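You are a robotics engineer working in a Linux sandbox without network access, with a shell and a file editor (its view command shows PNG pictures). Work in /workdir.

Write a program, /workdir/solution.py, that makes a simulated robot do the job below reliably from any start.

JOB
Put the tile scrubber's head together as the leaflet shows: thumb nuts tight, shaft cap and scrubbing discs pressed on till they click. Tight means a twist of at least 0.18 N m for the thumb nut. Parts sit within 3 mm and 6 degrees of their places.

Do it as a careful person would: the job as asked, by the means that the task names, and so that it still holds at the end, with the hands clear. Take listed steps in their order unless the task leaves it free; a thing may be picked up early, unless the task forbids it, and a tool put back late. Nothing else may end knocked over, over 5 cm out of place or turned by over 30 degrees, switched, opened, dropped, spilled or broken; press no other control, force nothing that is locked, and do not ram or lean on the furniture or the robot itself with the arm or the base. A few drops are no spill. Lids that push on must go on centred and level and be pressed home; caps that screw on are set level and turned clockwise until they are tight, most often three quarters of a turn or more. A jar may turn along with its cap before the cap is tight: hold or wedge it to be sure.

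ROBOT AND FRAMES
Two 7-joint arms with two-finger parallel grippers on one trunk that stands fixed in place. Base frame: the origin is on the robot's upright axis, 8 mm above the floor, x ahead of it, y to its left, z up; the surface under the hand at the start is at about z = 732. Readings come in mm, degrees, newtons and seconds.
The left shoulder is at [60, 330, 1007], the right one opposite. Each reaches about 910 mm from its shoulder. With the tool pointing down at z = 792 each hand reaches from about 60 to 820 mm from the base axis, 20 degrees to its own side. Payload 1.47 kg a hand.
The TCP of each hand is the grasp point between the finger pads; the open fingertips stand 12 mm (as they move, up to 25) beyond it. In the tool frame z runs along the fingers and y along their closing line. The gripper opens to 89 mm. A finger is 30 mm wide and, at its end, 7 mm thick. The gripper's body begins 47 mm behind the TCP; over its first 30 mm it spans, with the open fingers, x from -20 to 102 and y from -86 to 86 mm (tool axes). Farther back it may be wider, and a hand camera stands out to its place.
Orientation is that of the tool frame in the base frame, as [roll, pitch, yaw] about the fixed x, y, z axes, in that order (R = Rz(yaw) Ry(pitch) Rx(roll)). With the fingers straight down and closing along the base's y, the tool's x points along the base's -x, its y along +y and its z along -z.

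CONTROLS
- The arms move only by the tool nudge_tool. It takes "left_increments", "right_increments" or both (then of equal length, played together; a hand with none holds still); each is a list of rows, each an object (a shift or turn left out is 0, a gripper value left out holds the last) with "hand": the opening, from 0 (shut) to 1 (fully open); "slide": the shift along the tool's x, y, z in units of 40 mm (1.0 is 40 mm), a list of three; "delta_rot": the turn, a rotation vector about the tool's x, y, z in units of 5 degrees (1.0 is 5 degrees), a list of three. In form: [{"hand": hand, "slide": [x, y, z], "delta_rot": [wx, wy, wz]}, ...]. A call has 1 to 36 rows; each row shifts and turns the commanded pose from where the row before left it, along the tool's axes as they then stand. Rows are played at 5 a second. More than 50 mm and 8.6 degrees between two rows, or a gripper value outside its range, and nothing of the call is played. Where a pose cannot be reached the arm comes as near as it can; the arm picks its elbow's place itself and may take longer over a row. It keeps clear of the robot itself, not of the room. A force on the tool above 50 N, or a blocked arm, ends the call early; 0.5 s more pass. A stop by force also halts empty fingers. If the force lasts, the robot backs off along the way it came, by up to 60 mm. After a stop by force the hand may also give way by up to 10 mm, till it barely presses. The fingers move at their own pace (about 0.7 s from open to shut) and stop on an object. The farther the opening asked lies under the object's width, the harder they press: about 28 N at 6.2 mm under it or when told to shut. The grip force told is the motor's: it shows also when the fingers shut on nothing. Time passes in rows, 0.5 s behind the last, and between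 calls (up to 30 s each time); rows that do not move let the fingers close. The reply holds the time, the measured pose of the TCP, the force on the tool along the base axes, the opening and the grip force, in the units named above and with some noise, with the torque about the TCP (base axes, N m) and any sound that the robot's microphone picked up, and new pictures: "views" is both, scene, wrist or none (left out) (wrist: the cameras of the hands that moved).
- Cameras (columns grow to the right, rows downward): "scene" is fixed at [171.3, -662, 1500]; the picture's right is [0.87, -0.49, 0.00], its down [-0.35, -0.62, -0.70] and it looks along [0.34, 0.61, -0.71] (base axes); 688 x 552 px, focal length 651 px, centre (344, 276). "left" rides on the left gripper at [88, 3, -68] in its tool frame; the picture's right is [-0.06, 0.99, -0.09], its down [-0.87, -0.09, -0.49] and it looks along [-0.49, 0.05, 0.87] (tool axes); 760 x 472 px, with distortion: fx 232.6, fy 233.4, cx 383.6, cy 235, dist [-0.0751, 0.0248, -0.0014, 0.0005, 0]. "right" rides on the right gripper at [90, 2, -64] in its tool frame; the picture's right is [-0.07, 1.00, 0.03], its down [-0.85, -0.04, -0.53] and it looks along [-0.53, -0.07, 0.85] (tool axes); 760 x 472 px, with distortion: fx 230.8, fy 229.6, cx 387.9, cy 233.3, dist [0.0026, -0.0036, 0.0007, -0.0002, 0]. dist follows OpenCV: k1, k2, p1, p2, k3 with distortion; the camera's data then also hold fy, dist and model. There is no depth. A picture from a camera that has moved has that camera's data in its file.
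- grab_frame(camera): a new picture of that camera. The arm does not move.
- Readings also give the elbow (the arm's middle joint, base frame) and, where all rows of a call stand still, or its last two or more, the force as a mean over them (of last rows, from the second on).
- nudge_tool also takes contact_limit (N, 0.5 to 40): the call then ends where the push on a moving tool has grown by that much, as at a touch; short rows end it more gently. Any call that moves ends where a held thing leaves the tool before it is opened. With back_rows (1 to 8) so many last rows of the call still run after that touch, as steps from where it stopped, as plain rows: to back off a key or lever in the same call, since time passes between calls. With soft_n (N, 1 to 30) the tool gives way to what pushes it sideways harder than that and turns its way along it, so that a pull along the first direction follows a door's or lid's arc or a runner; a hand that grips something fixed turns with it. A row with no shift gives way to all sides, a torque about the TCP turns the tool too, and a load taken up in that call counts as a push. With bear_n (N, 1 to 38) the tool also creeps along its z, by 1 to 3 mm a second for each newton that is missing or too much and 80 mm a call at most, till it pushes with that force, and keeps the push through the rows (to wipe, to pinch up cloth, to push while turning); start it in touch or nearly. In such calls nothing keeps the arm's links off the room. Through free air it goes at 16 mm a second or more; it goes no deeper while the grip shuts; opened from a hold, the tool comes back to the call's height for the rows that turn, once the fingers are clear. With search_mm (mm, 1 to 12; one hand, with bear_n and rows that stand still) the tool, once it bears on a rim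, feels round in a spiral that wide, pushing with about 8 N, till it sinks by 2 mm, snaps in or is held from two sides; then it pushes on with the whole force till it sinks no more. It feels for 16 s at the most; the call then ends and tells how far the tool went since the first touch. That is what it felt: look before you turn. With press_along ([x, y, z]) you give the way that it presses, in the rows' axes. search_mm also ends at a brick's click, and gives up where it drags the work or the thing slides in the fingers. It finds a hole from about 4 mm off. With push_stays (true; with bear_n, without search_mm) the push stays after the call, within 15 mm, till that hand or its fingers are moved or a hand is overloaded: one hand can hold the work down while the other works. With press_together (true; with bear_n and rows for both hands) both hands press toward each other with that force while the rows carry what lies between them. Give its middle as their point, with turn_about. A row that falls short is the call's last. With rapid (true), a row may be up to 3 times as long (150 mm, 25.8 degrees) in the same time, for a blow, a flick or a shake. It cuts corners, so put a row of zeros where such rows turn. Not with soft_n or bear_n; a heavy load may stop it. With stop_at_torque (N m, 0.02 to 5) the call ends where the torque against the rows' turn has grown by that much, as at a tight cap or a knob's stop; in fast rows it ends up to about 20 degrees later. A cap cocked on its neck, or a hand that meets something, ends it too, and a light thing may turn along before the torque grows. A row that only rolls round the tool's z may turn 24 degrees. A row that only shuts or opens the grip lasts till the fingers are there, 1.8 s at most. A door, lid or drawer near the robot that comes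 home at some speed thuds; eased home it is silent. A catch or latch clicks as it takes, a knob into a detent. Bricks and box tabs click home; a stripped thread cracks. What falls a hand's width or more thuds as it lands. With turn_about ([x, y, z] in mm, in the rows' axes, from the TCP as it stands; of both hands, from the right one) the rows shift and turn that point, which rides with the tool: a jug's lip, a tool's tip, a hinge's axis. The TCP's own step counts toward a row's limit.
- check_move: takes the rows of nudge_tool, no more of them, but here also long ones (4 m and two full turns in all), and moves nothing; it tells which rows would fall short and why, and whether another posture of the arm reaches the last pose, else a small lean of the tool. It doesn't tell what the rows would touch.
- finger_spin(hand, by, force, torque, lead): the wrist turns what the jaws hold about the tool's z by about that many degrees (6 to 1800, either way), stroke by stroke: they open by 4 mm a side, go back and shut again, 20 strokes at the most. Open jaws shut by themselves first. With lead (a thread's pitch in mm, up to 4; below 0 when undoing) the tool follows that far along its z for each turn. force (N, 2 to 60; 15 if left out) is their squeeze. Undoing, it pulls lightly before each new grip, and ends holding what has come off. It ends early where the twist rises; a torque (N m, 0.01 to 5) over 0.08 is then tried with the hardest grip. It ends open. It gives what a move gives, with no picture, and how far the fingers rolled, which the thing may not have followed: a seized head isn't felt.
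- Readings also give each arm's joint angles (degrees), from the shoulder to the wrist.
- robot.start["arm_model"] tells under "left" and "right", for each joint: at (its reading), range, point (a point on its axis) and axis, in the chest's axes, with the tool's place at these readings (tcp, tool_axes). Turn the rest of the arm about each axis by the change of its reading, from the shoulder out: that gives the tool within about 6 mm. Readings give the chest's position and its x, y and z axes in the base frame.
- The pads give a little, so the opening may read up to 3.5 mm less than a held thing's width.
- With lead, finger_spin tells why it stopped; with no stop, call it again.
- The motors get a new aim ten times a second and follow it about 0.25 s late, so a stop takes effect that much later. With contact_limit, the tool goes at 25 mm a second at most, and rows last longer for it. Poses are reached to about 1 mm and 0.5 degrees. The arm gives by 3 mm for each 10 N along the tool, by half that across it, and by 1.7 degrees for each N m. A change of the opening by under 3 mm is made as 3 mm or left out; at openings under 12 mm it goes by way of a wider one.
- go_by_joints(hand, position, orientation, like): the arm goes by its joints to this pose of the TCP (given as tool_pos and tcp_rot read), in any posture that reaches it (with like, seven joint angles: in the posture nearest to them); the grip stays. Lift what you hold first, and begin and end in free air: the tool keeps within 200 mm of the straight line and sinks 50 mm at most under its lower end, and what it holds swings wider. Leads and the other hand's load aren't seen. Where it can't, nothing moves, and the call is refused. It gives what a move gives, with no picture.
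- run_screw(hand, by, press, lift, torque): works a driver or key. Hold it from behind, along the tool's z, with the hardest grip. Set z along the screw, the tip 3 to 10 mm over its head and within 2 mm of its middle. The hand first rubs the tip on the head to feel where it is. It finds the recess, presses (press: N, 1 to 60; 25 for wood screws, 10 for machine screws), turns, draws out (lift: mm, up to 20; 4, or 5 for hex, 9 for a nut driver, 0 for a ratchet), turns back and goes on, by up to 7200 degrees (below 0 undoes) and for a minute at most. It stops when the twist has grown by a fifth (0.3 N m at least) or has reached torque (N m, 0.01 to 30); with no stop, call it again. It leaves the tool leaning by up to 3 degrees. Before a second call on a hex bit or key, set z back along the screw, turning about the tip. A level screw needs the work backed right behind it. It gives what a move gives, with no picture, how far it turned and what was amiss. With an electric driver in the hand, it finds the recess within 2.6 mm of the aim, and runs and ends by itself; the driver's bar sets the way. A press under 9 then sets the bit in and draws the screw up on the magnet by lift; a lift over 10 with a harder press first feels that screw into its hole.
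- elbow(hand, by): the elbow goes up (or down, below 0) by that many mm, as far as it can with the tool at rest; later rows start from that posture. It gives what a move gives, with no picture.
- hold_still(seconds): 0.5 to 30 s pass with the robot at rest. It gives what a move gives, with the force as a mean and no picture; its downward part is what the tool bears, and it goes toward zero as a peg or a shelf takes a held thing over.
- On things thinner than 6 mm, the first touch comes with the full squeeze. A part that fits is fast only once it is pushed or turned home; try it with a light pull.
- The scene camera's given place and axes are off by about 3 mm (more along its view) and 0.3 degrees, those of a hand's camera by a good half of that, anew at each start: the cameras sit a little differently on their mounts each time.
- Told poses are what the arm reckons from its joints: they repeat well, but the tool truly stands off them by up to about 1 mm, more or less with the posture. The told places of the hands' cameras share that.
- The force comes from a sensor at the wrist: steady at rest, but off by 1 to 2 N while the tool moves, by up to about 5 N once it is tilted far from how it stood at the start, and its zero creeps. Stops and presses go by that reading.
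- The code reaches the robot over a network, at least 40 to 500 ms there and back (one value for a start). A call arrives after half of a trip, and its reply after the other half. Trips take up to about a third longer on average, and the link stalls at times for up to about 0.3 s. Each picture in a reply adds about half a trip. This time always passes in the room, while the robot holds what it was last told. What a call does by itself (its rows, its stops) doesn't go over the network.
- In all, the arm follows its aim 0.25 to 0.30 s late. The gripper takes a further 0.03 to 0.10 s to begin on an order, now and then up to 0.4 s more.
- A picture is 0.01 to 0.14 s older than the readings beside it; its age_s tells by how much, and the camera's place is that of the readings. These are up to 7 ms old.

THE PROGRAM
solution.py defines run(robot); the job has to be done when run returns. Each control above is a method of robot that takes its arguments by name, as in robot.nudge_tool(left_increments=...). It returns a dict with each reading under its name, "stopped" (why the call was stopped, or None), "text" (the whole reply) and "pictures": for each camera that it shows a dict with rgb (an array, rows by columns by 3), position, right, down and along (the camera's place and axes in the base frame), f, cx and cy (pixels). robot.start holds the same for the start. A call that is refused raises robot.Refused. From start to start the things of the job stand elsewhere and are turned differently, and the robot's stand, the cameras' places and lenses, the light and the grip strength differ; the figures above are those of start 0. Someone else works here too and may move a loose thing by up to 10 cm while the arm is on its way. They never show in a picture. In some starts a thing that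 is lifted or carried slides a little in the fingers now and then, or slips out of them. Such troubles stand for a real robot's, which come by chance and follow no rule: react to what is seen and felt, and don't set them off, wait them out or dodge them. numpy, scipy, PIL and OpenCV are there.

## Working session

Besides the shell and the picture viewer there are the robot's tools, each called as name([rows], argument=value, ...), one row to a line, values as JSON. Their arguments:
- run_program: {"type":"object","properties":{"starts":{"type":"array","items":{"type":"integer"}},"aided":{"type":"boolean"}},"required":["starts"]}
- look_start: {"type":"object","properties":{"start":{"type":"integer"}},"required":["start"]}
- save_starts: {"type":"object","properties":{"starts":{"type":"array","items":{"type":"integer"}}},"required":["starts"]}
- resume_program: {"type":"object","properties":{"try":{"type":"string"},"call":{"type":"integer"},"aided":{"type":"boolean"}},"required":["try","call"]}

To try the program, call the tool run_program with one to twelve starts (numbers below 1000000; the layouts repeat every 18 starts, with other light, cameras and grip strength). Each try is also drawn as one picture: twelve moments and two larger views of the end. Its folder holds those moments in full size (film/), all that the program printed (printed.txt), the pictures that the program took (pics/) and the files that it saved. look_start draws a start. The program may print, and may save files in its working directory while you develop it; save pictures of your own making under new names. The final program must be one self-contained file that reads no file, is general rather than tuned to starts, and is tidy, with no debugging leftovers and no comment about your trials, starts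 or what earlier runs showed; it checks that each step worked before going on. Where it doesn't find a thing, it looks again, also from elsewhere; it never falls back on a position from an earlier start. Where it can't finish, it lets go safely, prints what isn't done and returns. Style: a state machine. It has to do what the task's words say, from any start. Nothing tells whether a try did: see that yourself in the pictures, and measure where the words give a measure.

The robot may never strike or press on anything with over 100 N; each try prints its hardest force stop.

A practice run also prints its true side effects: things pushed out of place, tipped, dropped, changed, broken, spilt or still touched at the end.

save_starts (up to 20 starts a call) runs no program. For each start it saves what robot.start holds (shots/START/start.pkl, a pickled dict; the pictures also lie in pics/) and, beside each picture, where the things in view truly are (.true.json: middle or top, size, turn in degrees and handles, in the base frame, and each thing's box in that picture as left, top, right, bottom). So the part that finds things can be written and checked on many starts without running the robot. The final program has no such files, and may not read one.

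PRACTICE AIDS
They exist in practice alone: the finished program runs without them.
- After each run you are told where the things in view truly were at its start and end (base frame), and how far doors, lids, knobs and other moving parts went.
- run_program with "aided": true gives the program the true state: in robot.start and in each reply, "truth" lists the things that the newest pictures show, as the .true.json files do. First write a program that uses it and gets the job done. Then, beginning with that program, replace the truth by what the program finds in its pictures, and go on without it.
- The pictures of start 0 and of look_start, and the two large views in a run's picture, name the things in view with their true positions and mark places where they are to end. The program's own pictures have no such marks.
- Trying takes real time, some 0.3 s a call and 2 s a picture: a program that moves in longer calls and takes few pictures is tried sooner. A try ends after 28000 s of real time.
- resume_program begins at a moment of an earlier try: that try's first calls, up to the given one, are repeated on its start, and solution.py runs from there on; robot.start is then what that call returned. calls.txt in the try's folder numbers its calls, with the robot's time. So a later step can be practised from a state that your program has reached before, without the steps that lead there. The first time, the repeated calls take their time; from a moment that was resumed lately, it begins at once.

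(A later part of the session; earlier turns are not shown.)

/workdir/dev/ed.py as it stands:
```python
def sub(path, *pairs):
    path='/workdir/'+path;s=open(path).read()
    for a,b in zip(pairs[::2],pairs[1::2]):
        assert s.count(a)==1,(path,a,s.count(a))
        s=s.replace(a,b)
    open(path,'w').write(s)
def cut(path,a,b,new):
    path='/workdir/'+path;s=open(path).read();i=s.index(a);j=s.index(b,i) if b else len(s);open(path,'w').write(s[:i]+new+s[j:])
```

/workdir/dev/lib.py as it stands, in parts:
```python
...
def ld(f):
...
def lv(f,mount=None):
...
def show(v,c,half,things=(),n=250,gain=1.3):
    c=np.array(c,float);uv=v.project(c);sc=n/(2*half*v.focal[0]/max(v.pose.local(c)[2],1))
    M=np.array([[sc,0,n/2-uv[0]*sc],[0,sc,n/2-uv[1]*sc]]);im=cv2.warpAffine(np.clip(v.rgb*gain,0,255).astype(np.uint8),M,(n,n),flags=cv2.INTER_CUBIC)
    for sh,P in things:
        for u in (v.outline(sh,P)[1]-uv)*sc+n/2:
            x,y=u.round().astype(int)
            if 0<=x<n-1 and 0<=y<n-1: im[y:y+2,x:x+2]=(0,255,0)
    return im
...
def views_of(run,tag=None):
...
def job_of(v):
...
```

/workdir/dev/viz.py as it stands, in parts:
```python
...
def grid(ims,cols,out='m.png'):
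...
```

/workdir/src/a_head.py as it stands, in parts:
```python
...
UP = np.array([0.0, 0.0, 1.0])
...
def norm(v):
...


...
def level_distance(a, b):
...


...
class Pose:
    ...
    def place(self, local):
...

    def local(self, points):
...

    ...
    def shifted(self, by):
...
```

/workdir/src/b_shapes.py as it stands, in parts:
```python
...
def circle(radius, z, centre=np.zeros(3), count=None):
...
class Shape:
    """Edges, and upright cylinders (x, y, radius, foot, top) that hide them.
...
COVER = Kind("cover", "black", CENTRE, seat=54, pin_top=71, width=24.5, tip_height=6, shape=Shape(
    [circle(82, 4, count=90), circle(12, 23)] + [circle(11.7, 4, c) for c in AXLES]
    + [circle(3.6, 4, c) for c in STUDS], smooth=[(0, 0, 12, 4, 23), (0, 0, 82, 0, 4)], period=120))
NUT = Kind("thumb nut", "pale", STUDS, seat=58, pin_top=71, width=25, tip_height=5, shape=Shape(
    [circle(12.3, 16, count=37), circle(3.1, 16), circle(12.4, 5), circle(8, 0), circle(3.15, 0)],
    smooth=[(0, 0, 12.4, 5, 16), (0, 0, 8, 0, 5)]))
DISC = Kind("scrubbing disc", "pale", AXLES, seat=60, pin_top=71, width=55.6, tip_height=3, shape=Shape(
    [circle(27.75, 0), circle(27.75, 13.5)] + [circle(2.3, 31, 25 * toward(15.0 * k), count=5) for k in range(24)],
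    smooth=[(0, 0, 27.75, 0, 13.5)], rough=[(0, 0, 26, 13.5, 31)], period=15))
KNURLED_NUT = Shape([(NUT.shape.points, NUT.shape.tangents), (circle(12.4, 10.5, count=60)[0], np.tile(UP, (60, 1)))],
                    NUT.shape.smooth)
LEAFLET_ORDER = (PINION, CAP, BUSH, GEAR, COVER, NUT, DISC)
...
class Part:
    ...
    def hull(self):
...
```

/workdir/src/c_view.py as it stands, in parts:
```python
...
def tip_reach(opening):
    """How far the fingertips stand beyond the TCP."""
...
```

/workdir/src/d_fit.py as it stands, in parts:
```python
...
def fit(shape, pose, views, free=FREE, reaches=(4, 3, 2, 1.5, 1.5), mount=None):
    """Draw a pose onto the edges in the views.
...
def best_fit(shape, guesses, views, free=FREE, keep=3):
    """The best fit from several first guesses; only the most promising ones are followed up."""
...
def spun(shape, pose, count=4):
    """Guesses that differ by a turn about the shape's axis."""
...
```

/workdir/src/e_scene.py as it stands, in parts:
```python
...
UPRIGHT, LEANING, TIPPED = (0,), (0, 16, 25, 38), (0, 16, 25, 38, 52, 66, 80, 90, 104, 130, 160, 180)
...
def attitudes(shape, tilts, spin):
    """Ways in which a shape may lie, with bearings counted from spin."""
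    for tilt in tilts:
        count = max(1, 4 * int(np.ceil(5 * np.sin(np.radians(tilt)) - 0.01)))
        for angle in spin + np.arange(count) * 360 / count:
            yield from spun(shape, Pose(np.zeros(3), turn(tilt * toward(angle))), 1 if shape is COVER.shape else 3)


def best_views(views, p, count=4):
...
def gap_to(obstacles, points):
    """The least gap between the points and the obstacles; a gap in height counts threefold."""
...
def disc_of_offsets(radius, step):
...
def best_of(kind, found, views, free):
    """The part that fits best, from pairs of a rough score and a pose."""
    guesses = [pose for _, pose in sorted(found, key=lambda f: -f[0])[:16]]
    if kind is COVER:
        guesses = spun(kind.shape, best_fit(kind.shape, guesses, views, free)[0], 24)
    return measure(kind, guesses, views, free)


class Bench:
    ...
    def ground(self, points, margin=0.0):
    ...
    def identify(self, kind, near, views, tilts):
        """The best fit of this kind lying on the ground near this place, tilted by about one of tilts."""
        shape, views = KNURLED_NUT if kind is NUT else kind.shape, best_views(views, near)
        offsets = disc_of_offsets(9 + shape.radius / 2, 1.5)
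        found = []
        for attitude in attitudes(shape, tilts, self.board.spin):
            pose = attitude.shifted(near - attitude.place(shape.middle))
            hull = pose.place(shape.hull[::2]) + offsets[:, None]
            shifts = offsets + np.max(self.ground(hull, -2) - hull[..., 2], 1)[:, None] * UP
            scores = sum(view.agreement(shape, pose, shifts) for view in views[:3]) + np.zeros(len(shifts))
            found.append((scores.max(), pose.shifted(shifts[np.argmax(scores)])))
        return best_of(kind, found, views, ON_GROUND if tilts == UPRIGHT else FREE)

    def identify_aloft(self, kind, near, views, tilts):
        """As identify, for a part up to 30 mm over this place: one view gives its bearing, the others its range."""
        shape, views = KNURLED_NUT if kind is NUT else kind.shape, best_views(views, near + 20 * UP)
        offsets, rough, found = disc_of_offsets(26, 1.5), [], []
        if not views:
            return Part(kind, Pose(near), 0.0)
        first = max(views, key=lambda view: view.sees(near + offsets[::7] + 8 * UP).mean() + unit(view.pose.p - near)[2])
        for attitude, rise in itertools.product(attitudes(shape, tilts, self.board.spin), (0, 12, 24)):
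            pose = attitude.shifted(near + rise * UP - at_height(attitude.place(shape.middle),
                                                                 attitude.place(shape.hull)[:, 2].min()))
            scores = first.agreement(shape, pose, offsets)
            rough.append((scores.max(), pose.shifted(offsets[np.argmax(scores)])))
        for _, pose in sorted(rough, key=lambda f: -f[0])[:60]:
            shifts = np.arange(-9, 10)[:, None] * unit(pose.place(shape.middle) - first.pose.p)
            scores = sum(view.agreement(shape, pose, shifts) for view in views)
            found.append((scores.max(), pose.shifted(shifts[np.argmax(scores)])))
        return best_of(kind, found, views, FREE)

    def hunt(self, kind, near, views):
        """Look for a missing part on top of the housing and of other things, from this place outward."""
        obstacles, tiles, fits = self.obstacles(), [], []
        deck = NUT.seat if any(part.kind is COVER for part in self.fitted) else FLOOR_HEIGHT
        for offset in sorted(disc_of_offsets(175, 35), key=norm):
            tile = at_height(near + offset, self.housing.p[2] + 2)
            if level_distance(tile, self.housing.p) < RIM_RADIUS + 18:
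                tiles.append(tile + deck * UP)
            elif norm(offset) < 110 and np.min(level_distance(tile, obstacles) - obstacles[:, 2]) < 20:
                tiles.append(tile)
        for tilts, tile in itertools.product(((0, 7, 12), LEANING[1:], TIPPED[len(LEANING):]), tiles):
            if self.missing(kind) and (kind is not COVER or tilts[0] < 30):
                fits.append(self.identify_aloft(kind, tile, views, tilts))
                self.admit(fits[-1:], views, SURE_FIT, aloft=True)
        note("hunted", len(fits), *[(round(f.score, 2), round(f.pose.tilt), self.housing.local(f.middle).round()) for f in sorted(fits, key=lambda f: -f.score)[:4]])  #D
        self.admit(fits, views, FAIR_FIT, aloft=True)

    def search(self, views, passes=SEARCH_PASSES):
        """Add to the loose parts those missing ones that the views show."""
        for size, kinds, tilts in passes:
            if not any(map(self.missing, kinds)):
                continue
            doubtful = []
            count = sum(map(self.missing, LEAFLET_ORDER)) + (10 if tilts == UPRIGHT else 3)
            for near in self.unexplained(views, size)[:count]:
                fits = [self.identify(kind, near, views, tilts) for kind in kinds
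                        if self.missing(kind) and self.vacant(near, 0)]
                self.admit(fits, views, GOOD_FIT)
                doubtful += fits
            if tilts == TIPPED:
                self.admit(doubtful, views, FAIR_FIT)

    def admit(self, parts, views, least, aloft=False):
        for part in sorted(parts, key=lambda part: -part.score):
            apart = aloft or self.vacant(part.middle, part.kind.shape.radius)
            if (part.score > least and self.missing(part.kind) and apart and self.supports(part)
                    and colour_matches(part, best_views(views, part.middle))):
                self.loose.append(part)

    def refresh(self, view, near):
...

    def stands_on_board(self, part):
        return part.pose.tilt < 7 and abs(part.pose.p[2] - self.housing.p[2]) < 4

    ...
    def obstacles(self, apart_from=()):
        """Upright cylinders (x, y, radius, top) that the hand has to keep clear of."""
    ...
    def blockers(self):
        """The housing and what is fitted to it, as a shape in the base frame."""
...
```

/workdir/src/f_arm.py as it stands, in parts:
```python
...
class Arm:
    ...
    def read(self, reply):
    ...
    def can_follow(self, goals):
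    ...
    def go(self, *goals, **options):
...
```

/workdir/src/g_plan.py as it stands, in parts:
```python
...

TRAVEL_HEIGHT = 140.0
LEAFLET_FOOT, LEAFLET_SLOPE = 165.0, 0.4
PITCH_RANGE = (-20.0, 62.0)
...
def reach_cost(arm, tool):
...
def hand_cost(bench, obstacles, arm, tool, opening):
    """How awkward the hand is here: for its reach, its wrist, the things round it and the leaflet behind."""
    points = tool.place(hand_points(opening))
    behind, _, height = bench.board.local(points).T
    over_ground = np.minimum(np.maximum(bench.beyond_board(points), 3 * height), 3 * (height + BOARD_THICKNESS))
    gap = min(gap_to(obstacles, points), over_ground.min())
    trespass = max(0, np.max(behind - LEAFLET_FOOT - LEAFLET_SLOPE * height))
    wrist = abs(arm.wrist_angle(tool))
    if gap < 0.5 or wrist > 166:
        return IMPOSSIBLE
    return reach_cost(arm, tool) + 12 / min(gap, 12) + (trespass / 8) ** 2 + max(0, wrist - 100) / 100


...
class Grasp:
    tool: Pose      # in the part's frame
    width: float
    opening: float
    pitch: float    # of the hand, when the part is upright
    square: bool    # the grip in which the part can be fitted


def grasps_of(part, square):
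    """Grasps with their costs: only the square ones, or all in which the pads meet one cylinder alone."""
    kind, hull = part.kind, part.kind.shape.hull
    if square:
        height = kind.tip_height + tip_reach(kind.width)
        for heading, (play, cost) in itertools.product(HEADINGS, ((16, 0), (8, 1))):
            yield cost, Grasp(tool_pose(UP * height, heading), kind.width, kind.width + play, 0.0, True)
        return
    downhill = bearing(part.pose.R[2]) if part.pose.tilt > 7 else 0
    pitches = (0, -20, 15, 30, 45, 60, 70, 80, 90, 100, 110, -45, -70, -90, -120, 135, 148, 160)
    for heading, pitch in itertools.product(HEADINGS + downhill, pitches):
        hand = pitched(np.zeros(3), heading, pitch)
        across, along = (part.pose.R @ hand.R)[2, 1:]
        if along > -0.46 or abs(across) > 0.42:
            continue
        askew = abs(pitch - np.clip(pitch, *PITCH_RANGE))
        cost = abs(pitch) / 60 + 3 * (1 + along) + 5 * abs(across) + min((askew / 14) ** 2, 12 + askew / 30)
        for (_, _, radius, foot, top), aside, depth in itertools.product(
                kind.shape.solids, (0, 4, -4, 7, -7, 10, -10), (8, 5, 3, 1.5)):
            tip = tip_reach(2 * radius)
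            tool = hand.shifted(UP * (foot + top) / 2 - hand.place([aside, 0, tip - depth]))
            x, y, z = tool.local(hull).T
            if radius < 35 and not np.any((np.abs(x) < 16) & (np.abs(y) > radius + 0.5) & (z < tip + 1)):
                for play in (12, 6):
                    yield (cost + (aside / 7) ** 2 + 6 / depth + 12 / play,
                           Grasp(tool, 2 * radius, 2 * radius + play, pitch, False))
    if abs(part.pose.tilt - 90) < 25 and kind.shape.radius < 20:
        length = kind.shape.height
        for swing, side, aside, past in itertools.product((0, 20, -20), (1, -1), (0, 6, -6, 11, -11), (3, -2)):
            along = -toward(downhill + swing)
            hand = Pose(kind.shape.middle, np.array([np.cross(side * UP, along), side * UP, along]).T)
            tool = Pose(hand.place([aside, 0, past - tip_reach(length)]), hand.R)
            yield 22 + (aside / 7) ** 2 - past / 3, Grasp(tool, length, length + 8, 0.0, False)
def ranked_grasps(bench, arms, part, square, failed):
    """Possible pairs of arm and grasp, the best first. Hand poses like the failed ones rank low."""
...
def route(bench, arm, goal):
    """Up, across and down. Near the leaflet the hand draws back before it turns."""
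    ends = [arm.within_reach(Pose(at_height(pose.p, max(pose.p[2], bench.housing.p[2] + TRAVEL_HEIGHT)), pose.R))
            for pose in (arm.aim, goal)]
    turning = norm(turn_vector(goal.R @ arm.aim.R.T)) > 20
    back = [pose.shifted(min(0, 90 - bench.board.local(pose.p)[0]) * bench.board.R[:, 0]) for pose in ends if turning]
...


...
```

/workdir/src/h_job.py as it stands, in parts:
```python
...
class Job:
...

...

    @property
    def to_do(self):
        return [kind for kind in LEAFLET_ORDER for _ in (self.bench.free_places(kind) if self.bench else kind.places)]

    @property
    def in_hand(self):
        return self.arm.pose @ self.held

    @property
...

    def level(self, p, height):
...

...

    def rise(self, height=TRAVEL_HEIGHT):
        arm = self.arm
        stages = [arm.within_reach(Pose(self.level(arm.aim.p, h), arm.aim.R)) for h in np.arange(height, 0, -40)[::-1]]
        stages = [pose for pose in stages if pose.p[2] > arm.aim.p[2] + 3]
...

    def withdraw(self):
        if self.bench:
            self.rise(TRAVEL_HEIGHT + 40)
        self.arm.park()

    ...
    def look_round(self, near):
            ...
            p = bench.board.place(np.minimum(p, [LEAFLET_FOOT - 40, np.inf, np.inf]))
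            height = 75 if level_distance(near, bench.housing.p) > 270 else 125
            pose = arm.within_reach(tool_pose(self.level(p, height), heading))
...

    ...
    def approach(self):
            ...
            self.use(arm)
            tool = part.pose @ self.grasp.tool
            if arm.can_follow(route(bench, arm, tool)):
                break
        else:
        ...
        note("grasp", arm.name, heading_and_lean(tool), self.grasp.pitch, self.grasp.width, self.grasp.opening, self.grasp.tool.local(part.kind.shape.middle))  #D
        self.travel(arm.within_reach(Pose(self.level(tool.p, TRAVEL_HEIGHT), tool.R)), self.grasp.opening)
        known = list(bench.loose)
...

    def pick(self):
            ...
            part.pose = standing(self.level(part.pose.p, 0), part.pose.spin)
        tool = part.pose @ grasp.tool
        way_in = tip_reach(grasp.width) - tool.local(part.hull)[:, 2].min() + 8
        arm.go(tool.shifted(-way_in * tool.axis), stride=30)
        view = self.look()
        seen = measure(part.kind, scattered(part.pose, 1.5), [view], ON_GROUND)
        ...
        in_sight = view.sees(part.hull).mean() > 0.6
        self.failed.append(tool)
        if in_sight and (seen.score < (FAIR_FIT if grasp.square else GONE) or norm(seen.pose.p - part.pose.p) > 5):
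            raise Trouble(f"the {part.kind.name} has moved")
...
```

```bash
cd /workdir && python3 - <<'E'
exec(open('dev/ed.py').read())
cut('src/b_shapes.py','KNURLED_NUT = ','LEAFLET_ORDER','''SEARCH_SHAPES = {
    NUT: Shape([(NUT.shape.points, NUT.shape.tangents), (circle(12.4, 10.5, count=60)[0], np.tile(UP, (60, 1)))],
               NUT.shape.smooth),
    COVER: Shape([circle(82, 4, count=90), circle(12, 23)], COVER.shape.smooth)}
''')
sub('src/e_scene.py',
'1 if shape is COVER.shape else 3)','3)',
'KNURLED_NUT if kind is NUT else kind.shape, best_views(views, near)','SEARCH_SHAPES.get(kind, kind.shape), best_views(views, near)',
'KNURLED_NUT if kind is NUT else kind.shape, best_views(views, near + 20','SEARCH_SHAPES.get(kind, kind.shape), best_views(views, near + 20',
'spun(kind.shape, best_fit(kind.shape, guesses, views, free)[0], 24)','spun(kind.shape, best_fit(SEARCH_SHAPES[kind], guesses, views, free)[0], 24)',
'''            elif norm(offset) < 110 and np.min(level_distance(tile, obstacles) - obstacles[:, 2]) < 20:
''','''            elif norm(offset) < 100 + kind.shape.radius and gap_to(obstacles, tile[None]) < 10 + kind.shape.radius:
''',
'''                self.loose.append(part)
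''','''                part.pose = part.pose.shifted(max(0, *(self.ground(part.hull, -5) - part.hull[:, 2])) * UP)
                self.loose.append(part)
''')
sub('src/g_plan.py','135, 148, 160)','135, 148, 160, 170, 180)','(8, 5, 3, 1.5))','(8, 5, 3, 1.5, -1))','6 / depth +','9 / (depth + 2) +',
'''    return reach_cost(arm, tool) + 12 / min(gap, 12) + (trespass / 8) ** 2 + max(0, wrist - 100) / 100
''','''    reach = max(reach_cost(arm, tool.shifted(-back * tool.axis)) for back in (0, 50))
    return reach + 12 / min(gap, 12) + (trespass / 8) ** 2 + max(0, wrist - 100) / 100
''',
'''    square: bool    # the grip in which the part can be fitted
''','''    square: bool    # the grip in which the part can be fitted

    def stand_off(self, part):
        """The hand's pose just before the fingers pass the part."""
        tool = part.pose @ self.tool
        return tool.shifted((tool.local(part.hull)[:, 2].min() - tip_reach(self.width) - 8) * tool.axis)
''')
sub('src/h_job.py','''            tool = part.pose @ self.grasp.tool
            if arm.can_follow(route(bench, arm, tool)):
''','''            tool = self.grasp.stand_off(part)
            if arm.can_follow([*route(bench, arm, tool), part.pose @ self.grasp.tool]):
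''',
'''        tool = part.pose @ grasp.tool
        way_in = tip_reach(grasp.width) - tool.local(part.hull)[:, 2].min() + 8
        arm.go(tool.shifted(-way_in * tool.axis), stride=30)
''','''        self.failed.append(grasp.stand_off(part))
        arm.go(grasp.stand_off(part), stride=30)
''','''        self.failed.append(tool)
''','')
E
cat > dev/t3.py <<'E'
exec(open('dev/lib.py').read())
def note(*a): print(*a)
for run,sl in (('016_start2',slice(4,8)),('016_start3',slice(0,4))):
    fs=[f for f in views_of(run,'retrieve') if len(ld(f)['meta']['st']['fitted'])==8][:4]
    V=[lv(f) for f in fs];j=job_of(V[0]);b=j.bench
    for v in V: v.blockers=b.blockers()
    t=time.time();b.hunt(COVER,j.arm.aim.p,V);print(time.time()-t,[(p.middle,p.pose.tilt,p.score) for p in b.loose if p.kind is COVER])
v=lv(views_of('016_start10','inspect')[-1]);j=job_of(v);b=j.bench;p=j.part;p.pose=p.pose.shifted(max(0, *(b.ground(p.hull, -5) - p.hull[:, 2])) * UP)
o=ranked_grasps(b,j.arms,p,False,[]);print(len(o),[(g.pitch,g.opening) for a,g in o[:5]])
E
python3 dev/t3.py
```

```text
hunted 162 (0.51, 39, array([-113.,  109.,   58.])) (0.45, 39, array([-86., 105.,  80.])) (0.27, 39, array([125., 103.,  98.])) (0.27, 37, array([-55.,  70., 113.]))
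215.47628235816956 [(array([445.32, 176.31, 809.68]), 39.07007455044142, 0.5080859976348643)]
hunted 146 (0.3, 26, array([   6., -112.,   57.])) (0.3, 1, array([ 0., -1., 61.])) (0.28, 37, array([134., -67.,  55.])) (0.28, 38, array([72., 84., 88.]))
179.56244087219238 []
grasp costs [26.79 26.85 26.91]
261 [(180, np.float64(36.8)), (180, np.float64(36.8)), (180, np.float64(28.0)), (180, np.float64(28.0)), (180, np.float64(36.8))]
```

```bash
cd /workdir && cat > dev/t3.py <<'E'
exec(open('dev/lib.py').read())
def note(*a): print(*a)
ims=[]
for run,near,tilts in (('016_start2',[-113,109,2],LEANING[1:]),('016_start3',[6,-112,2],LEANING[1:])):
    fs=[f for f in views_of(run,'retrieve') if len(ld(f)['meta']['st']['fitted'])==8][:4]
    V=[lv(f) for f in fs];j=job_of(V[0]);b=j.bench
    for v in V: v.blockers=b.blockers()
    t=time.time();p=b.identify_aloft(COVER,b.housing.place(near),V,tilts);print(time.time()-t,b.housing.local(p.middle),p.pose.tilt,p.score,len(best_views(V,b.housing.place(near)+20*UP)))
    ims+=[show(v,p.middle,120,[(COVER.shape,p.pose)],n=350,gain=2) for v in V]
viz.grid(ims,4)
E
python3 dev/t3.py
```

```text
1.1751201152801514 [-112.51  109.26   57.99] 39.0715558496469 0.5070838305024852 2
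1.5298590660095215 [   5.87 -112.7    58.8 ] 23.794341794950174 0.24895858144290373 3
```

View /workdir/m.png

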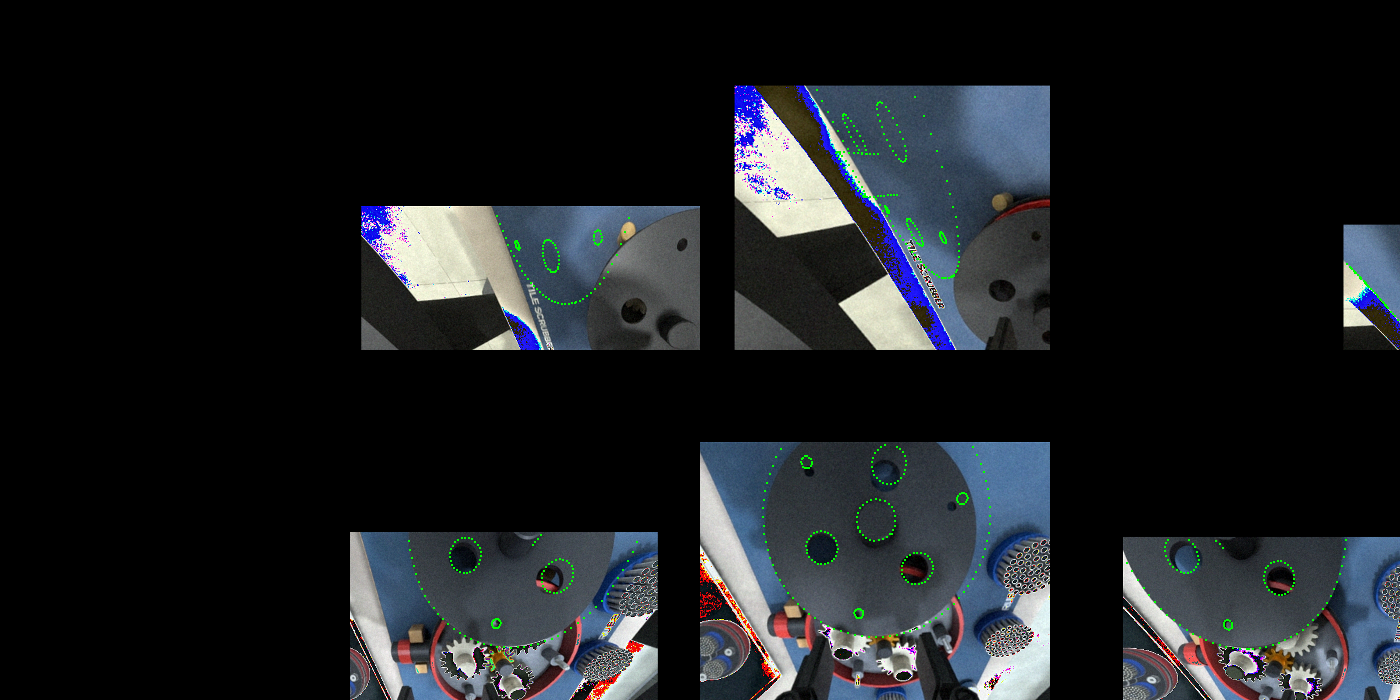

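```bash
cd /workdir && sed -i 's/np.clip(v.rgb\*gain,0,255)/np.clip(v.rgb*float(gain),0,255)/' dev/lib.py && python3 - <<'E'
exec(open('dev/ed.py').read())
sub('src/e_scene.py',
'''        guesses = spun(kind.shape, best_fit(SEARCH_SHAPES[kind], guesses, views, free)[0], 24)
''','''        guesses += [fit(SEARCH_SHAPES[kind], guess, views, free, (14, 10, 7, 5))[0] for guess in guesses]
        guesses = spun(kind.shape, best_fit(SEARCH_SHAPES[kind], guesses, views, free)[0], 24)
''','(0, 12, 24)):','(0, 12, 24, 36)):','up to 30 mm over','up to 40 mm over',
'sorted(disc_of_offsets(175, 35), key=norm)','sorted(disc_of_offsets(175, 50 if kind is COVER else 35), key=norm)')
E
cat > dev/t3.py <<'E'
exec(open('dev/lib.py').read())
def note(*a): print(*a)
for run in ('016_start2','016_start3'):
  for tag,sl in (('retrieve',slice(0,4)),('survey',slice(0,8))):
    fs=[f for f in views_of(run,tag) if len(ld(f)['meta']['st']['fitted'])==8][sl]
    V=[lv(f) for f in fs];j=job_of(V[0]);b=j.bench
    for v in V: v.blockers=b.blockers()
    t=time.time();b.hunt(COVER,b.housing.p,V);print(time.time()-t,[(p.middle,p.pose.tilt,p.score) for p in b.loose if p.kind is COVER])
E
python3 dev/t3.py
```

```text
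hunted 1 (0.61, 0, array([-5., -3., 82.]))
2.4156360626220703 [(array([557.69,  69.04, 830.93]), 0.4259264327338468, 0.6087431181279674)]
hunted 1 (0.56, 0, array([-5., -3., 82.]))
2.533015012741089 [(array([557.63,  69.06, 830.9 ]), 0.32815572193693193, 0.5591124501274923)]
hunted 48 (0.63, 31, array([   6., -110.,   52.])) (0.3, 38, array([ 55.,  58., 103.])) (0.27, 21, array([   5., -113.,   60.])) (0.23, 21, array([  -5., -139.,  -13.]))
97.2272162437439 [(array([ 632.26, -112.79,  809.03]), 30.72203713160246, 0.6298478996183916)]
hunted 11 (0.55, 30, array([   6., -110.,   51.])) (0.25, 26, array([ 8., 15., 48.])) (0.25, 7, array([-5.,  0., 52.])) (0.22, 4, array([  4., -12.,  62.]))
25.20418906211853 [(array([ 632.41, -112.7 ,  808.61]), 30.34337951538792, 0.5542760703027506)]
```

```bash
cd /workdir && python3 - <<'E'
exec(open('dev/ed.py').read())
sub('src/e_scene.py','''    def stands_on_board(self, part):
''','''    @property
    def travel_height(self):
        """High enough for the fingers to pass a part that has fallen onto the housing."""
        kind = next(filter(self.free_places, LEAFLET_ORDER), DISC)
        return 165.0 if kind in (COVER, DISC) else 140.0

    def stands_on_board(self, part):
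''')
sub('src/g_plan.py','TRAVEL_HEIGHT = 140.0\n','','+ TRAVEL_HEIGHT)), pose.R))\n            for','+ bench.travel_height)),\n                                  pose.R)) for')
sub('src/h_job.py','''    def rise(self, height=TRAVEL_HEIGHT):
        arm = self.arm
''','''    def rise(self, more=0.0):
        arm, height = self.arm, self.bench.travel_height + more
''','self.rise(TRAVEL_HEIGHT + 40)','self.rise(40)','> 270 else 125','> 270 else bench.travel_height - 15',
'self.level(tool.p, TRAVEL_HEIGHT)','self.level(tool.p, bench.travel_height)')
E
grep -n TRAVEL src/*; dev/mk
```

```text
1641 solution.py
```

run_program(starts=[1,5,8,9,12,13,14,15,17])

```text
start 1: the program ran to its end; ended at 1077 s after 459 calls; force stops 0; side effects: none; picture: runs/017_start1/film.png
truly, at the start (base frame, mm): brass pinion middle [343.0, 329.0, 768.0], turned -149.0 degrees; gear cover middle [585.0, -322.0, 769.0], turned -56.0 degrees; bronze bush middle [564.0, -133.0, 768.0], turned 29.0 degrees; nylon gear middle [463.0, 250.0, 774.0], turned -151.0 degrees; bronze bush middle [368.0, 164.0, 768.0], turned -134.0 degrees; nylon gear middle [310.0, 73.0, 771.0], turned 165.0 degrees; bronze bush middle [482.0, 184.0, 768.0], turned -49.0 degrees; nylon gear middle [403.0, -270.0, 774.0], turned 85.0 degrees; shaft cap middle [551.0, 270.0, 763.0], turned 169.0 degrees; thumb nut middle [568.0, 299.0, 765.0], turned 115.0 degrees; scrubbing disc middle [476.0, 332.0, 773.0], turned 64.0 degrees; thumb nut middle [495.0, 128.0, 765.0], turned 120.0 degrees; scrubbing disc middle [355.0, -80.0, 773.0], turned 31.0 degrees; thumb nut middle [365.0, 211.0, 765.0], turned 0.0 degrees; scrubbing disc middle [362.0, -169.0, 773.0], turned -34.0 degrees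; scrubber housing middle [531.0, -30.0, 793.0], turned -86.0 degrees
truly, at the end (base frame, mm): gear cover middle [503.0, -31.0, 823.0], turned 35.0 degrees; nylon gear middle [480.0, 4.0, 811.0], turned 150.0 degrees; thumb nut middle [531.0, 27.0, 823.0], turned 167.0 degrees; scrubbing disc middle [480.0, 4.0, 833.0], turned 23.0 degrees; thumb nut middle [440.0, -36.0, 823.0], turned 134.0 degrees; scrubbing disc middle [485.0, -69.0, 833.0], turned -9.0 degrees; thumb nut middle [540.0, -84.0, 823.0], turned -50.0 degrees; scrubbing disc middle [546.0, -27.0, 833.0], turned -84.0 degrees

start 5: the program ran to its end; ended at 1298 s after 562 calls; force stops 0; side effects: none; picture: runs/017_start5/film.png
truly, at the start (base frame, mm): brass pinion middle [398.0, 50.0, 772.0], turned -62.0 degrees; gear cover middle [603.0, -247.0, 773.0], turned -167.0 degrees; bronze bush middle [421.0, -99.0, 772.0], turned -98.0 degrees; nylon gear middle [491.0, -342.0, 778.0], turned -89.0 degrees; bronze bush middle [647.0, 181.0, 772.0], turned -28.0 degrees; nylon gear middle [426.0, 390.0, 778.0], turned 89.0 degrees; bronze bush middle [681.0, 339.0, 765.0], turned -145.0 degrees; nylon gear middle [388.0, -17.0, 778.0], turned -178.0 degrees; shaft cap middle [575.0, 224.0, 767.0], turned 37.0 degrees; thumb nut middle [471.0, 233.0, 769.0], turned 109.0 degrees; scrubbing disc middle [641.0, 289.0, 777.0], turned 156.0 degrees; thumb nut middle [344.0, 221.0, 762.0], turned 51.0 degrees; scrubbing disc middle [608.0, -73.0, 777.0], turned -26.0 degrees; thumb nut middle [615.0, 342.0, 769.0], turned 1.0 degrees; scrubbing disc middle [515.0, 404.0, 777.0], turned 36.0 degrees; scrubber housing middle [568.0, 41.0, 797.0], turned -86.0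 degrees
truly, at the end (base frame, mm): gear cover middle [541.0, 40.0, 827.0], turned 154.0 degrees; nylon gear middle [522.0, 1.0, 815.0], turned -56.0 degrees; nylon gear middle [517.0, 74.0, 815.0], turned 57.0 degrees; thumb nut middle [477.0, 35.0, 827.0], turned 150.0 degrees; scrubbing disc middle [517.0, 74.0, 837.0], turned -155.0 degrees; thumb nut middle [577.0, -14.0, 827.0], turned 172.0 degrees; scrubbing disc middle [522.0, 1.0, 837.0], turned -46.0 degrees; thumb nut middle [569.0, 97.0, 827.0], turned 135.0 degrees; scrubbing disc middle [582.0, 43.0, 837.0], turned 17.0 degrees
pick: the pinion has moved
approach: something has been moved

start 8: the program ran to its end; ended at 1345 s after 595 calls; force stops 0; side effects: none; picture: runs/017_start8/film.png
truly, at the start (base frame, mm): brass pinion middle [462.0, 203.0, 760.0], turned 157.0 degrees; gear cover middle [649.0, -257.0, 761.0], turned 83.0 degrees; bronze bush middle [719.0, 168.0, 760.0], turned 99.0 degrees; nylon gear middle [464.0, -315.0, 766.0], turned 173.0 degrees; bronze bush middle [543.0, 259.0, 760.0], turned -100.0 degrees; nylon gear middle [567.0, -98.0, 766.0], turned 64.0 degrees; bronze bush middle [512.0, 134.0, 760.0], turned 158.0 degrees; nylon gear middle [681.0, -101.0, 766.0], turned 130.0 degrees; shaft cap middle [416.0, -132.0, 745.0], turned -31.0 degrees; thumb nut middle [764.0, 273.0, 750.0], turned 75.0 degrees; scrubbing disc middle [622.0, 271.0, 765.0], turned 35.0 degrees; thumb nut middle [577.0, 138.0, 757.0], turned 74.0 degrees; scrubbing disc middle [558.0, 413.0, 765.0], turned -30.0 degrees; thumb nut middle [437.0, 394.0, 757.0], turned 36.0 degrees; scrubbing disc middle [494.0, 11.0, 765.0], turned -95.0 degrees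; scrubber housing middle [648.0, 38.0, 785.0], turned -87.0 degrees
truly, at the end (base frame, mm): gear cover middle [621.0, 35.0, 815.0], turned 154.0 degrees; nylon gear middle [663.0, 38.0, 803.0], turned 74.0 degrees; thumb nut middle [657.0, -19.0, 815.0], turned 67.0 degrees; scrubbing disc middle [663.0, 38.0, 825.0], turned 38.0 degrees; thumb nut middle [558.0, 29.0, 815.0], turned 38.0 degrees; scrubbing disc middle [602.0, -4.0, 825.0], turned -121.0 degrees; thumb nut middle [649.0, 92.0, 815.0], turned 99.0 degrees; scrubbing disc middle [597.0, 69.0, 825.0], turned -35.0 degrees

start 9: the program ran to its end; ended at 1489 s after 662 calls; force stops 0; side effects: none; picture: runs/017_start9/film.png
truly, at the start (base frame, mm): brass pinion middle [599.0, 80.0, 767.0], turned 30.0 degrees; gear cover middle [518.0, -300.0, 767.0], turned 71.0 degrees; bronze bush middle [420.0, 268.0, 767.0], turned 134.0 degrees; nylon gear middle [299.0, -42.0, 770.0], turned -32.0 degrees; bronze bush middle [306.0, 160.0, 767.0], turned 30.0 degrees; nylon gear middle [603.0, 209.0, 773.0], turned 65.0 degrees; bronze bush middle [485.0, 162.0, 767.0], turned -110.0 degrees; nylon gear middle [347.0, -258.0, 773.0], turned -96.0 degrees; shaft cap middle [296.0, 26.0, 750.0], turned -102.0 degrees; thumb nut middle [344.0, 306.0, 764.0], turned -152.0 degrees; scrubbing disc middle [299.0, -137.0, 767.0], turned -133.0 degrees; thumb nut middle [403.0, 98.0, 764.0], turned -35.0 degrees; scrubbing disc middle [430.0, 320.0, 771.0], turned -138.0 degrees; thumb nut middle [302.0, 217.0, 764.0], turned -61.0 degrees; scrubbing disc middle [348.0, -395.0, 771.0], turned -30.0 degrees; scrubber housing middle [510.0, -49.0, 791.0], turned -87.0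 degrees
truly, at the end (base frame, mm): gear cover middle [482.0, -50.0, 821.0], turned 153.0 degrees; nylon gear middle [523.0, -48.0, 810.0], turned -72.0 degrees; thumb nut middle [517.0, -104.0, 822.0], turned -107.0 degrees; scrubbing disc middle [458.0, -15.0, 831.0], turned -167.0 degrees; thumb nut middle [418.0, -54.0, 822.0], turned 1.0 degrees; scrubbing disc middle [523.0, -48.0, 831.0], turned -128.0 degrees; thumb nut middle [510.0, 7.0, 822.0], turned -17.0 degrees; scrubbing disc middle [462.0, -88.0, 831.0], turned 9.0 degrees
pick: the shaft cap has moved
pick: the shaft cap has moved
align: the shaft cap is not in the grip as it should be
set_down: the shaft cap is not in the grip as it should be

start 12: the program ran to its end; ended at 1089 s after 472 calls; force stops 0; side effects: none; picture: runs/017_start12/film.png
truly, at the start (base frame, mm): brass pinion middle [604.0, 138.0, 766.0], turned 41.0 degrees; gear cover middle [512.0, -318.0, 766.0], turned 145.0 degrees; bronze bush middle [373.0, 47.0, 766.0], turned -105.0 degrees; nylon gear middle [509.0, 81.0, 772.0], turned 42.0 degrees; bronze bush middle [346.0, 97.0, 766.0], turned -163.0 degrees; nylon gear middle [613.0, 229.0, 772.0], turned 80.0 degrees; bronze bush middle [455.0, 242.0, 766.0], turned 25.0 degrees; nylon gear middle [340.0, -286.0, 772.0], turned -36.0 degrees; shaft cap middle [354.0, -166.0, 761.0], turned -20.0 degrees; thumb nut middle [333.0, 267.0, 754.0], turned -156.0 degrees; scrubbing disc middle [363.0, -434.0, 770.0], turned -82.0 degrees; thumb nut middle [328.0, -24.0, 763.0], turned -2.0 degrees; scrubbing disc middle [329.0, -100.0, 770.0], turned -51.0 degrees; thumb nut middle [509.0, 266.0, 763.0], turned 35.0 degrees; scrubbing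 disc middle [517.0, 150.0, 770.0], turned 115.0 degrees; scrubber housing middle [519.0, -92.0, 790.0], turned -94.0 degrees
truly, at the end (base frame, mm): gear cover middle [493.0, -89.0, 820.0], turned 145.0 degrees; nylon gear middle [474.0, -51.0, 809.0], turned 19.0 degrees; thumb nut middle [429.0, -84.0, 821.0], turned -42.0 degrees; scrubbing disc middle [469.0, -123.0, 830.0], turned -33.0 degrees; thumb nut middle [520.0, -146.0, 821.0], turned 103.0 degrees; scrubbing disc middle [534.0, -92.0, 830.0], turned -76.0 degrees; thumb nut middle [529.0, -36.0, 821.0], turned 80.0 degrees; scrubbing disc middle [474.0, -51.0, 830.0], turned 64.0 degrees; scrubber housing middle [519.0, -91.0, 790.0], turned -94.0 degrees; tile scrubber board middle [478.0, -89.0, 765.0], turned -94.0 degrees
pick: the bush has moved
approach: something has been moved

start 13: the program ran to its end; ended at 1251 s after 553 calls; force stops 0; side effects: none; picture: runs/017_start13/film.png
truly, at the start (base frame, mm): brass pinion middle [442.0, 375.0, 754.0], turned 152.0 degrees; gear cover middle [647.0, -156.0, 754.0], turned 106.0 degrees; bronze bush middle [575.0, 394.0, 754.0], turned 73.0 degrees; nylon gear middle [584.0, 298.0, 760.0], turned 146.0 degrees; bronze bush middle [662.0, 400.0, 754.0], turned 50.0 degrees; nylon gear middle [528.0, 247.0, 760.0], turned -62.0 degrees; bronze bush middle [728.0, 264.0, 754.0], turned 118.0 degrees; nylon gear middle [701.0, 464.0, 760.0], turned 154.0 degrees; shaft cap middle [635.0, 470.0, 749.0], turned 87.0 degrees; thumb nut middle [593.0, 473.0, 751.0], turned -129.0 degrees; scrubbing disc middle [430.0, -1.0, 754.0], turned -39.0 degrees; thumb nut middle [505.0, 421.0, 751.0], turned 166.0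 degrees; scrubbing disc middle [439.0, 110.0, 758.0], turned -48.0 degrees; thumb nut middle [415.0, 233.0, 741.0], turned 72.0 degrees; scrubbing disc middle [484.0, -257.0, 758.0], turned -72.0 degrees; scrubber housing middle [638.0, 107.0, 778.0], turned -86.0 degrees
truly, at the end (base frame, mm): gear cover middle [610.0, 105.0, 808.0], turned 154.0 degrees; nylon gear middle [652.0, 108.0, 797.0], turned 127.0 degrees; thumb nut middle [646.0, 52.0, 809.0], turned -161.0 degrees; scrubbing disc middle [586.0, 140.0, 818.0], turned -80.0 degrees; thumb nut middle [639.0, 162.0, 809.0], turned 174.0 degrees; scrubbing disc middle [652.0, 108.0, 818.0], turned -110.0 degrees; thumb nut middle [546.0, 101.0, 809.0], turned 28.0 degrees; scrubbing disc middle [591.0, 67.0, 818.0], turned -53.0 degrees
pick: the thumb nut has moved
approach: something has been moved

start 14: the program ran to its end; ended at 1416 s after 523 calls; force stops 0; side effects: none; picture: runs/017_start14/film.png
truly, at the start (base frame, mm): brass pinion middle [303.0, 62.0, 771.0], turned -178.0 degrees; gear cover middle [450.0, -168.0, 772.0], turned 161.0 degrees; bronze bush middle [475.0, 287.0, 771.0], turned -73.0 degrees; nylon gear middle [265.0, -260.0, 777.0], turned -156.0 degrees; bronze bush middle [353.0, 475.0, 757.0], turned -26.0 degrees; nylon gear middle [473.0, 430.0, 777.0], turned -57.0 degrees; bronze bush middle [424.0, 184.0, 771.0], turned -95.0 degrees; nylon gear middle [601.0, 321.0, 773.0], turned 13.0 degrees; shaft cap middle [358.0, -108.0, 766.0], turned -18.0 degrees; thumb nut middle [278.0, 431.0, 768.0], turned 157.0 degrees; scrubbing disc middle [290.0, -8.0, 776.0], turned -67.0 degrees; thumb nut middle [370.0, 242.0, 768.0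], turned 114.0 degrees; scrubbing disc middle [265.0, -125.0, 776.0], turned 98.0 degrees; thumb nut middle [386.0, 437.0, 768.0], turned -27.0 degrees; scrubbing disc middle [301.0, 262.0, 776.0], turned -145.0 degrees; scrubber housing middle [460.0, 58.0, 796.0], turned -91.0 degrees
truly, at the end (base frame, mm): gear cover middle [432.0, 59.0, 826.0], turned 149.0 degrees; nylon gear middle [473.0, 59.0, 814.0], turned -99.0 degrees; thumb nut middle [465.0, 113.0, 826.0], turned -148.0 degrees; scrubbing disc middle [411.0, 95.0, 836.0], turned -26.0 degrees; thumb nut middle [368.0, 59.0, 826.0], turned 156.0 degrees; scrubbing disc middle [410.0, 22.0, 836.0], turned 108.0 degrees; thumb nut middle [463.0, 3.0, 826.0], turned 18.0 degrees; scrubbing disc middle [473.0, 59.0, 836.0], turned -75.0 degrees; scrubber housing middle [458.0, 58.0, 796.0], turned -91.0 degrees

start 15: the program ran to its end; ended at 1229 s after 465 calls; force stops 0; side effects: none; picture: runs/017_start15/film.png
truly, at the start (base frame, mm): brass pinion middle [315.0, -24.0, 771.0], turned 65.0 degrees; gear cover middle [514.0, -320.0, 772.0], turned -11.0 degrees; bronze bush middle [385.0, 288.0, 771.0], turned 87.0 degrees; nylon gear middle [454.0, 135.0, 777.0], turned 20.0 degrees; bronze bush middle [306.0, 257.0, 771.0], turned 77.0 degrees; nylon gear middle [349.0, -137.0, 777.0], turned -172.0 degrees; bronze bush middle [581.0, 298.0, 771.0], turned -93.0 degrees; nylon gear middle [483.0, 330.0, 777.0], turned -56.0 degrees; shaft cap middle [574.0, 99.0, 766.0], turned -105.0 degrees; thumb nut middle [286.0, 38.0, 760.0], turned -130.0 degrees; scrubbing disc middle [333.0, -307.0, 776.0], turned 8.0 degrees; thumb nut middle [472.0, 189.0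, 768.0], turned -128.0 degrees; scrubbing disc middle [562.0, 183.0, 776.0], turned 82.0 degrees; thumb nut middle [314.0, 115.0, 768.0], turned -58.0 degrees; scrubbing disc middle [299.0, -392.0, 776.0], turned -32.0 degrees; scrubber housing middle [495.0, -37.0, 796.0], turned -92.0 degrees
truly, at the end (base frame, mm): gear cover middle [469.0, -36.0, 826.0], turned 28.0 degrees; nylon gear middle [447.0, -72.0, 814.0], turned -172.0 degrees; nylon gear middle [448.0, 1.0, 814.0], turned -98.0 degrees; thumb nut middle [499.0, -93.0, 826.0], turned -108.0 degrees; scrubbing disc middle [510.0, -39.0, 836.0], turned 38.0 degrees; thumb nut middle [502.0, 18.0, 826.0], turned -75.0 degrees; scrubbing disc middle [448.0, 1.0, 836.0], turned 22.0 degrees; thumb nut middle [405.0, -35.0, 826.0], turned -24.0 degrees; scrubbing disc middle [447.0, -72.0, 836.0], turned 38.0 degrees
truly, parts that move: teal card box right side turns from 90 (shut) to 0 (open) degrees: 0 at the start, 0 to 0 on the way, 0 at the end; teal card box right lid wing turns from 90 (shut) to 0 (open) degrees: 0 at the start, 0 to 0 on the way, 0 at the end

start 17: the program ran to its end; ended at 1371 s after 508 calls; force stops 0; side effects: none; picture: runs/017_start17/film.png
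truly, at the start (base frame, mm): brass pinion middle [607.0, 41.0, 762.0], turned 27.0 degrees; gear cover middle [527.0, -409.0, 762.0], turned -47.0 degrees; bronze bush middle [478.0, 54.0, 762.0], turned 174.0 degrees; nylon gear middle [486.0, -5.0, 768.0], turned 103.0 degrees; bronze bush middle [489.0, 138.0, 762.0], turned -177.0 degrees; nylon gear middle [309.0, -383.0, 768.0], turned -145.0 degrees; bronze bush middle [343.0, 88.0, 762.0], turned 55.0 degrees; nylon gear middle [380.0, 211.0, 768.0], turned 26.0 degrees; shaft cap middle [313.0, -104.0, 757.0], turned 154.0 degrees; thumb nut middle [289.0, 169.0, 751.0], turned -150.0 degrees; scrubbing disc middle [318.0, -157.0, 766.0], turned 126.0 degrees; thumb nut middle [338.0, 37.0, 759.0], turned -118.0 degrees; scrubbing disc middle [519.0, 234.0, 766.0], turned 91.0 degrees; thumb nut middle [441.0, 268.0, 751.0], turned 3.0 degrees; scrubbing disc middle [296.0, -521.0, 766.0], turned -47.0 degrees; scrubber housing middle [491.0, -137.0, 786.0], turned -92.0 degrees
truly, at the end (base frame, mm): gear cover middle [465.0, -135.0, 816.0], turned -92.0 degrees; nylon gear middle [444.0, -98.0, 805.0], turned 6.0 degrees; thumb nut middle [400.0, -133.0, 817.0], turned 114.0 degrees; scrubbing disc middle [442.0, -171.0, 826.0], turned 136.0 degrees; thumb nut middle [495.0, -192.0, 817.0], turned -110.0 degrees; scrubbing disc middle [444.0, -98.0, 826.0], turned 51.0 degrees; thumb nut middle [498.0, -81.0, 817.0], turned 132.0 degrees; scrubbing disc middle [506.0, -137.0, 826.0], turned -32.0 degrees; scrubber housing middle [491.0, -136.0, 786.0], turned -92.0 degrees; tile scrubber board middle [450.0, -136.0, 761.0], turned -92.0 degrees
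truly, parts that move: teal card box right front ear turns from 90 (shut) to 0 (open) degrees: -0 at the start, -0 to -0 on the way, -0 at the end; teal card box right side turns from 90 (shut) to 0 (open) degrees: 0 at the start, 0 to 0 on the way, 0 at the end
```

```bash
cd /workdir; cat > dev/sum <<'E'
#!/bin/bash
for d in /workdir/runs/$1_start*; do echo "$(basename $d): $(grep -E '^# (pressed|screwed|SEATED)' $d/log.txt | awk '/pressed/{n=NF; printf "P%s@%s(%.1f,%.1f) ", ($0~/snap/?"":"SILENT"), $(n-2), $(n-1), $n} /screwed/{printf "N%s%.1f ", ($3=="True"?"":"LOOSE"), $4} /SEATED/{n=NF; s=$(n-2); z=$(n-1); if(!c||s<ms)ms=s; if(z*z>mz*mz)mz=z; c++} END{printf "seated %d min %.2f dz %.1f", c, ms, mz}') searches $(grep -c searched $d/log.txt) setdowns $(grep -c 'STATE set_down' $d/log.txt)"; done
E
chmod +x dev/sum; dev/sum 017; grep -E '^# (hunted|FOUND|inspected|TROUBLE|PART|grasp |close|set down|gone|inhand|held|two)' runs/017_start9/log.txt | cut -c1-200 | sed -n 8,52p
```

```text
017_start1: P@12(0.9,0.7) N0.4 N0.5 N0.3 P@20(1.6,0.6) P@32(1.7,0.2) P@20(1.8,0.5) seated 8 min 0.44 dz -0.7 searches 1 setdowns 1
017_start12: P@20(2.8,1.1) N1.2 N0.6 N0.3 P@20(2.5,1.3) P@32(2.6,1.1) P@20(1.8,0.1) seated 8 min 0.50 dz -0.6 searches 0 setdowns 1
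017_start13: P@20(1.6,-0.1) N-0.0 N-0.0 N-0.1 P@26(1.1,-0.3) P@26(1.9,0.4) P@20(1.4,-0.0) seated 8 min 0.42 dz -0.7 searches 0 setdowns 4
017_start14: P@20(1.4,-0.5) N1.6 N1.6 N1.5 P@32(1.5,-0.1) P@20(2.7,1.7) P@26(2.8,1.6) seated 8 min 0.54 dz -2.0 searches 6 setdowns 3
017_start15: P@26(1.5,-1.0) N-0.0 N-0.0 N-0.3 P@26(0.9,-0.5) P@26(1.3,-0.3) P@20(1.1,-0.3) seated 8 min 0.51 dz -1.4 searches 1 setdowns 1
017_start17: P@20(2.2,0.9) N0.8 N-0.0 N1.5 P@26(2.2,0.6) P@26(2.1,0.7) P@26(2.9,1.3) seated 8 min 0.45 dz 0.3 searches 3 setdowns 3
017_start5: P@20(2.1,0.5) N0.3 N0.8 N0.8 P@20(1.8,0.6) P@26(1.9,0.7) P@32(1.8,0.2) seated 8 min 0.44 dz -0.6 searches 1 setdowns 3
017_start8: P@20(2.0,0.4) N0.1 N-0.0 N0.4 P@20(1.5,0.3) P@32(1.5,0.1) P@32(1.6,0.1) seated 8 min 0.53 dz 1.1 searches 2 setdowns 5
017_start9: P@26(1.8,-0.1) N0.0 N0.2 N0.1 P@26(1.3,-0.1) P@26(1.5,0.0) P@26(1.4,0.1) seated 8 min 0.51 dz 0.8 searches 2 setdowns 6
# inhand pinion 0.75 [-0.13  0.16 -0.  ] 1.53 free 0.77 [-0.43  0.13 -0.55] [ 0.09 -1.9   0.  ]
# PART shaft cap [-183.57   85.4    -5.77] 0.84 to [0. 0. 0.]
# inspected [-183.9    85.13   -5.33] 3.51 0.64
# grasp costs [9.01 9.06 9.45]
# grasp left (np.float64(-0.20705592218365884), array([-1.17, 16.71,  0.  ])) -20 16.0 28.0 [ 9.83  0.   21.23]
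# close 0.11 [2.08 0.37 0.  ]
# TROUBLE the shaft cap has moved
# PART shaft cap [-183.9    85.13   -5.33] 3.51 to [0. 0. 0.]
# inspected [-183.79   85.45   -4.91] 3.59 0.66
# grasp costs [14.21 14.26 14.67]
# grasp left (np.float64(-0.5200926362934731), array([-2.59, 17.65,  0.  ])) -20 16.0 28.0 [ 9.83  0.   21.23]
# close 0.15 [ 2.33 -0.14  0.  ]
# TROUBLE the shaft cap has moved
# PART shaft cap [-183.79   85.45   -4.91] 3.59 to [0. 0. 0.]
# inspected [-183.68   85.24   -5.46] 4.01 0.62
# grasp costs [20.33 20.4  20.48]
# grasp left (np.float64(0.2866325724832077), array([-3.22, -2.39,  0.  ])) 0 16.0 28.0 [10.   0.  21.2]
# close 0.18 [0.35 0.04 0.  ]
# held [10.63  0.01 26.58]
# set down costs [8.77 8.77 8.77]
# PART shaft cap [-93.46 252.32   6.  ] 0.0 to [0. 0. 0.]
# grasp costs [2.01 2.01 2.01]
# grasp left (np.float64(-120.00000000000001), array([0., 0., 0.])) 0.0 16 32 [ 0.   0.  20.7]
# close 0.53 [0.36 0.2  0.  ]
# two views [0.09 0.06 0.  ] free [ 0.69  0.92 -1.54]
# held [-0.52  0.   27.43]
# TROUBLE the shaft cap is not in the grip as it should be
# set down costs [9. 9. 9.]
# TROUBLE the shaft cap is not in the grip as it should be
# hunted 0
# FOUND 14 + 1 missing [] odd [('scrubbing disc', 20, 0.64), ('gear', 23, 0.55), ('shaft cap', 87, 0.52)]
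# FOUND 14 + 1 missing [] odd [('scrubbing disc', 19, 0.71), ('gear', 23, 0.65), ('shaft cap', 91, 0.55)]
# PART shaft cap [-69.43 231.2    8.08] 91.39 to [0. 0. 0.]
# inspected [-69.21 231.19   8.11] 88.6 0.52
# grasp costs [7.22 7.34 7.46]
# grasp left (np.float64(90.17352541393244), array([-18.6 ,  -0.06,   0.  ])) 70 16.0 28.0 [ 4.47 -0.   23.03]
# close 0.64 [-0.09  0.98  0.  ]
# held [-1.18 -0.02 25.55]
# set down costs [11.44 11.49 11.53]
# PART shaft cap [-79.25 247.99   8.08] 88.64 to [0. 0. 0.]
# inspected [-79.12 248.34   8.31] 88.54 0.54
# grasp costs [7.04 7.12 7.13]
# grasp left (np.float64(81.55664350341893), array([-18.34,   2.72,   0.  ])) 70 16.0 28.0 [ 4.47 -0.   23.03]
# close 0.55 [-0.19  1.28  0.  ]
# held [-1.   -0.02 25.54]
```

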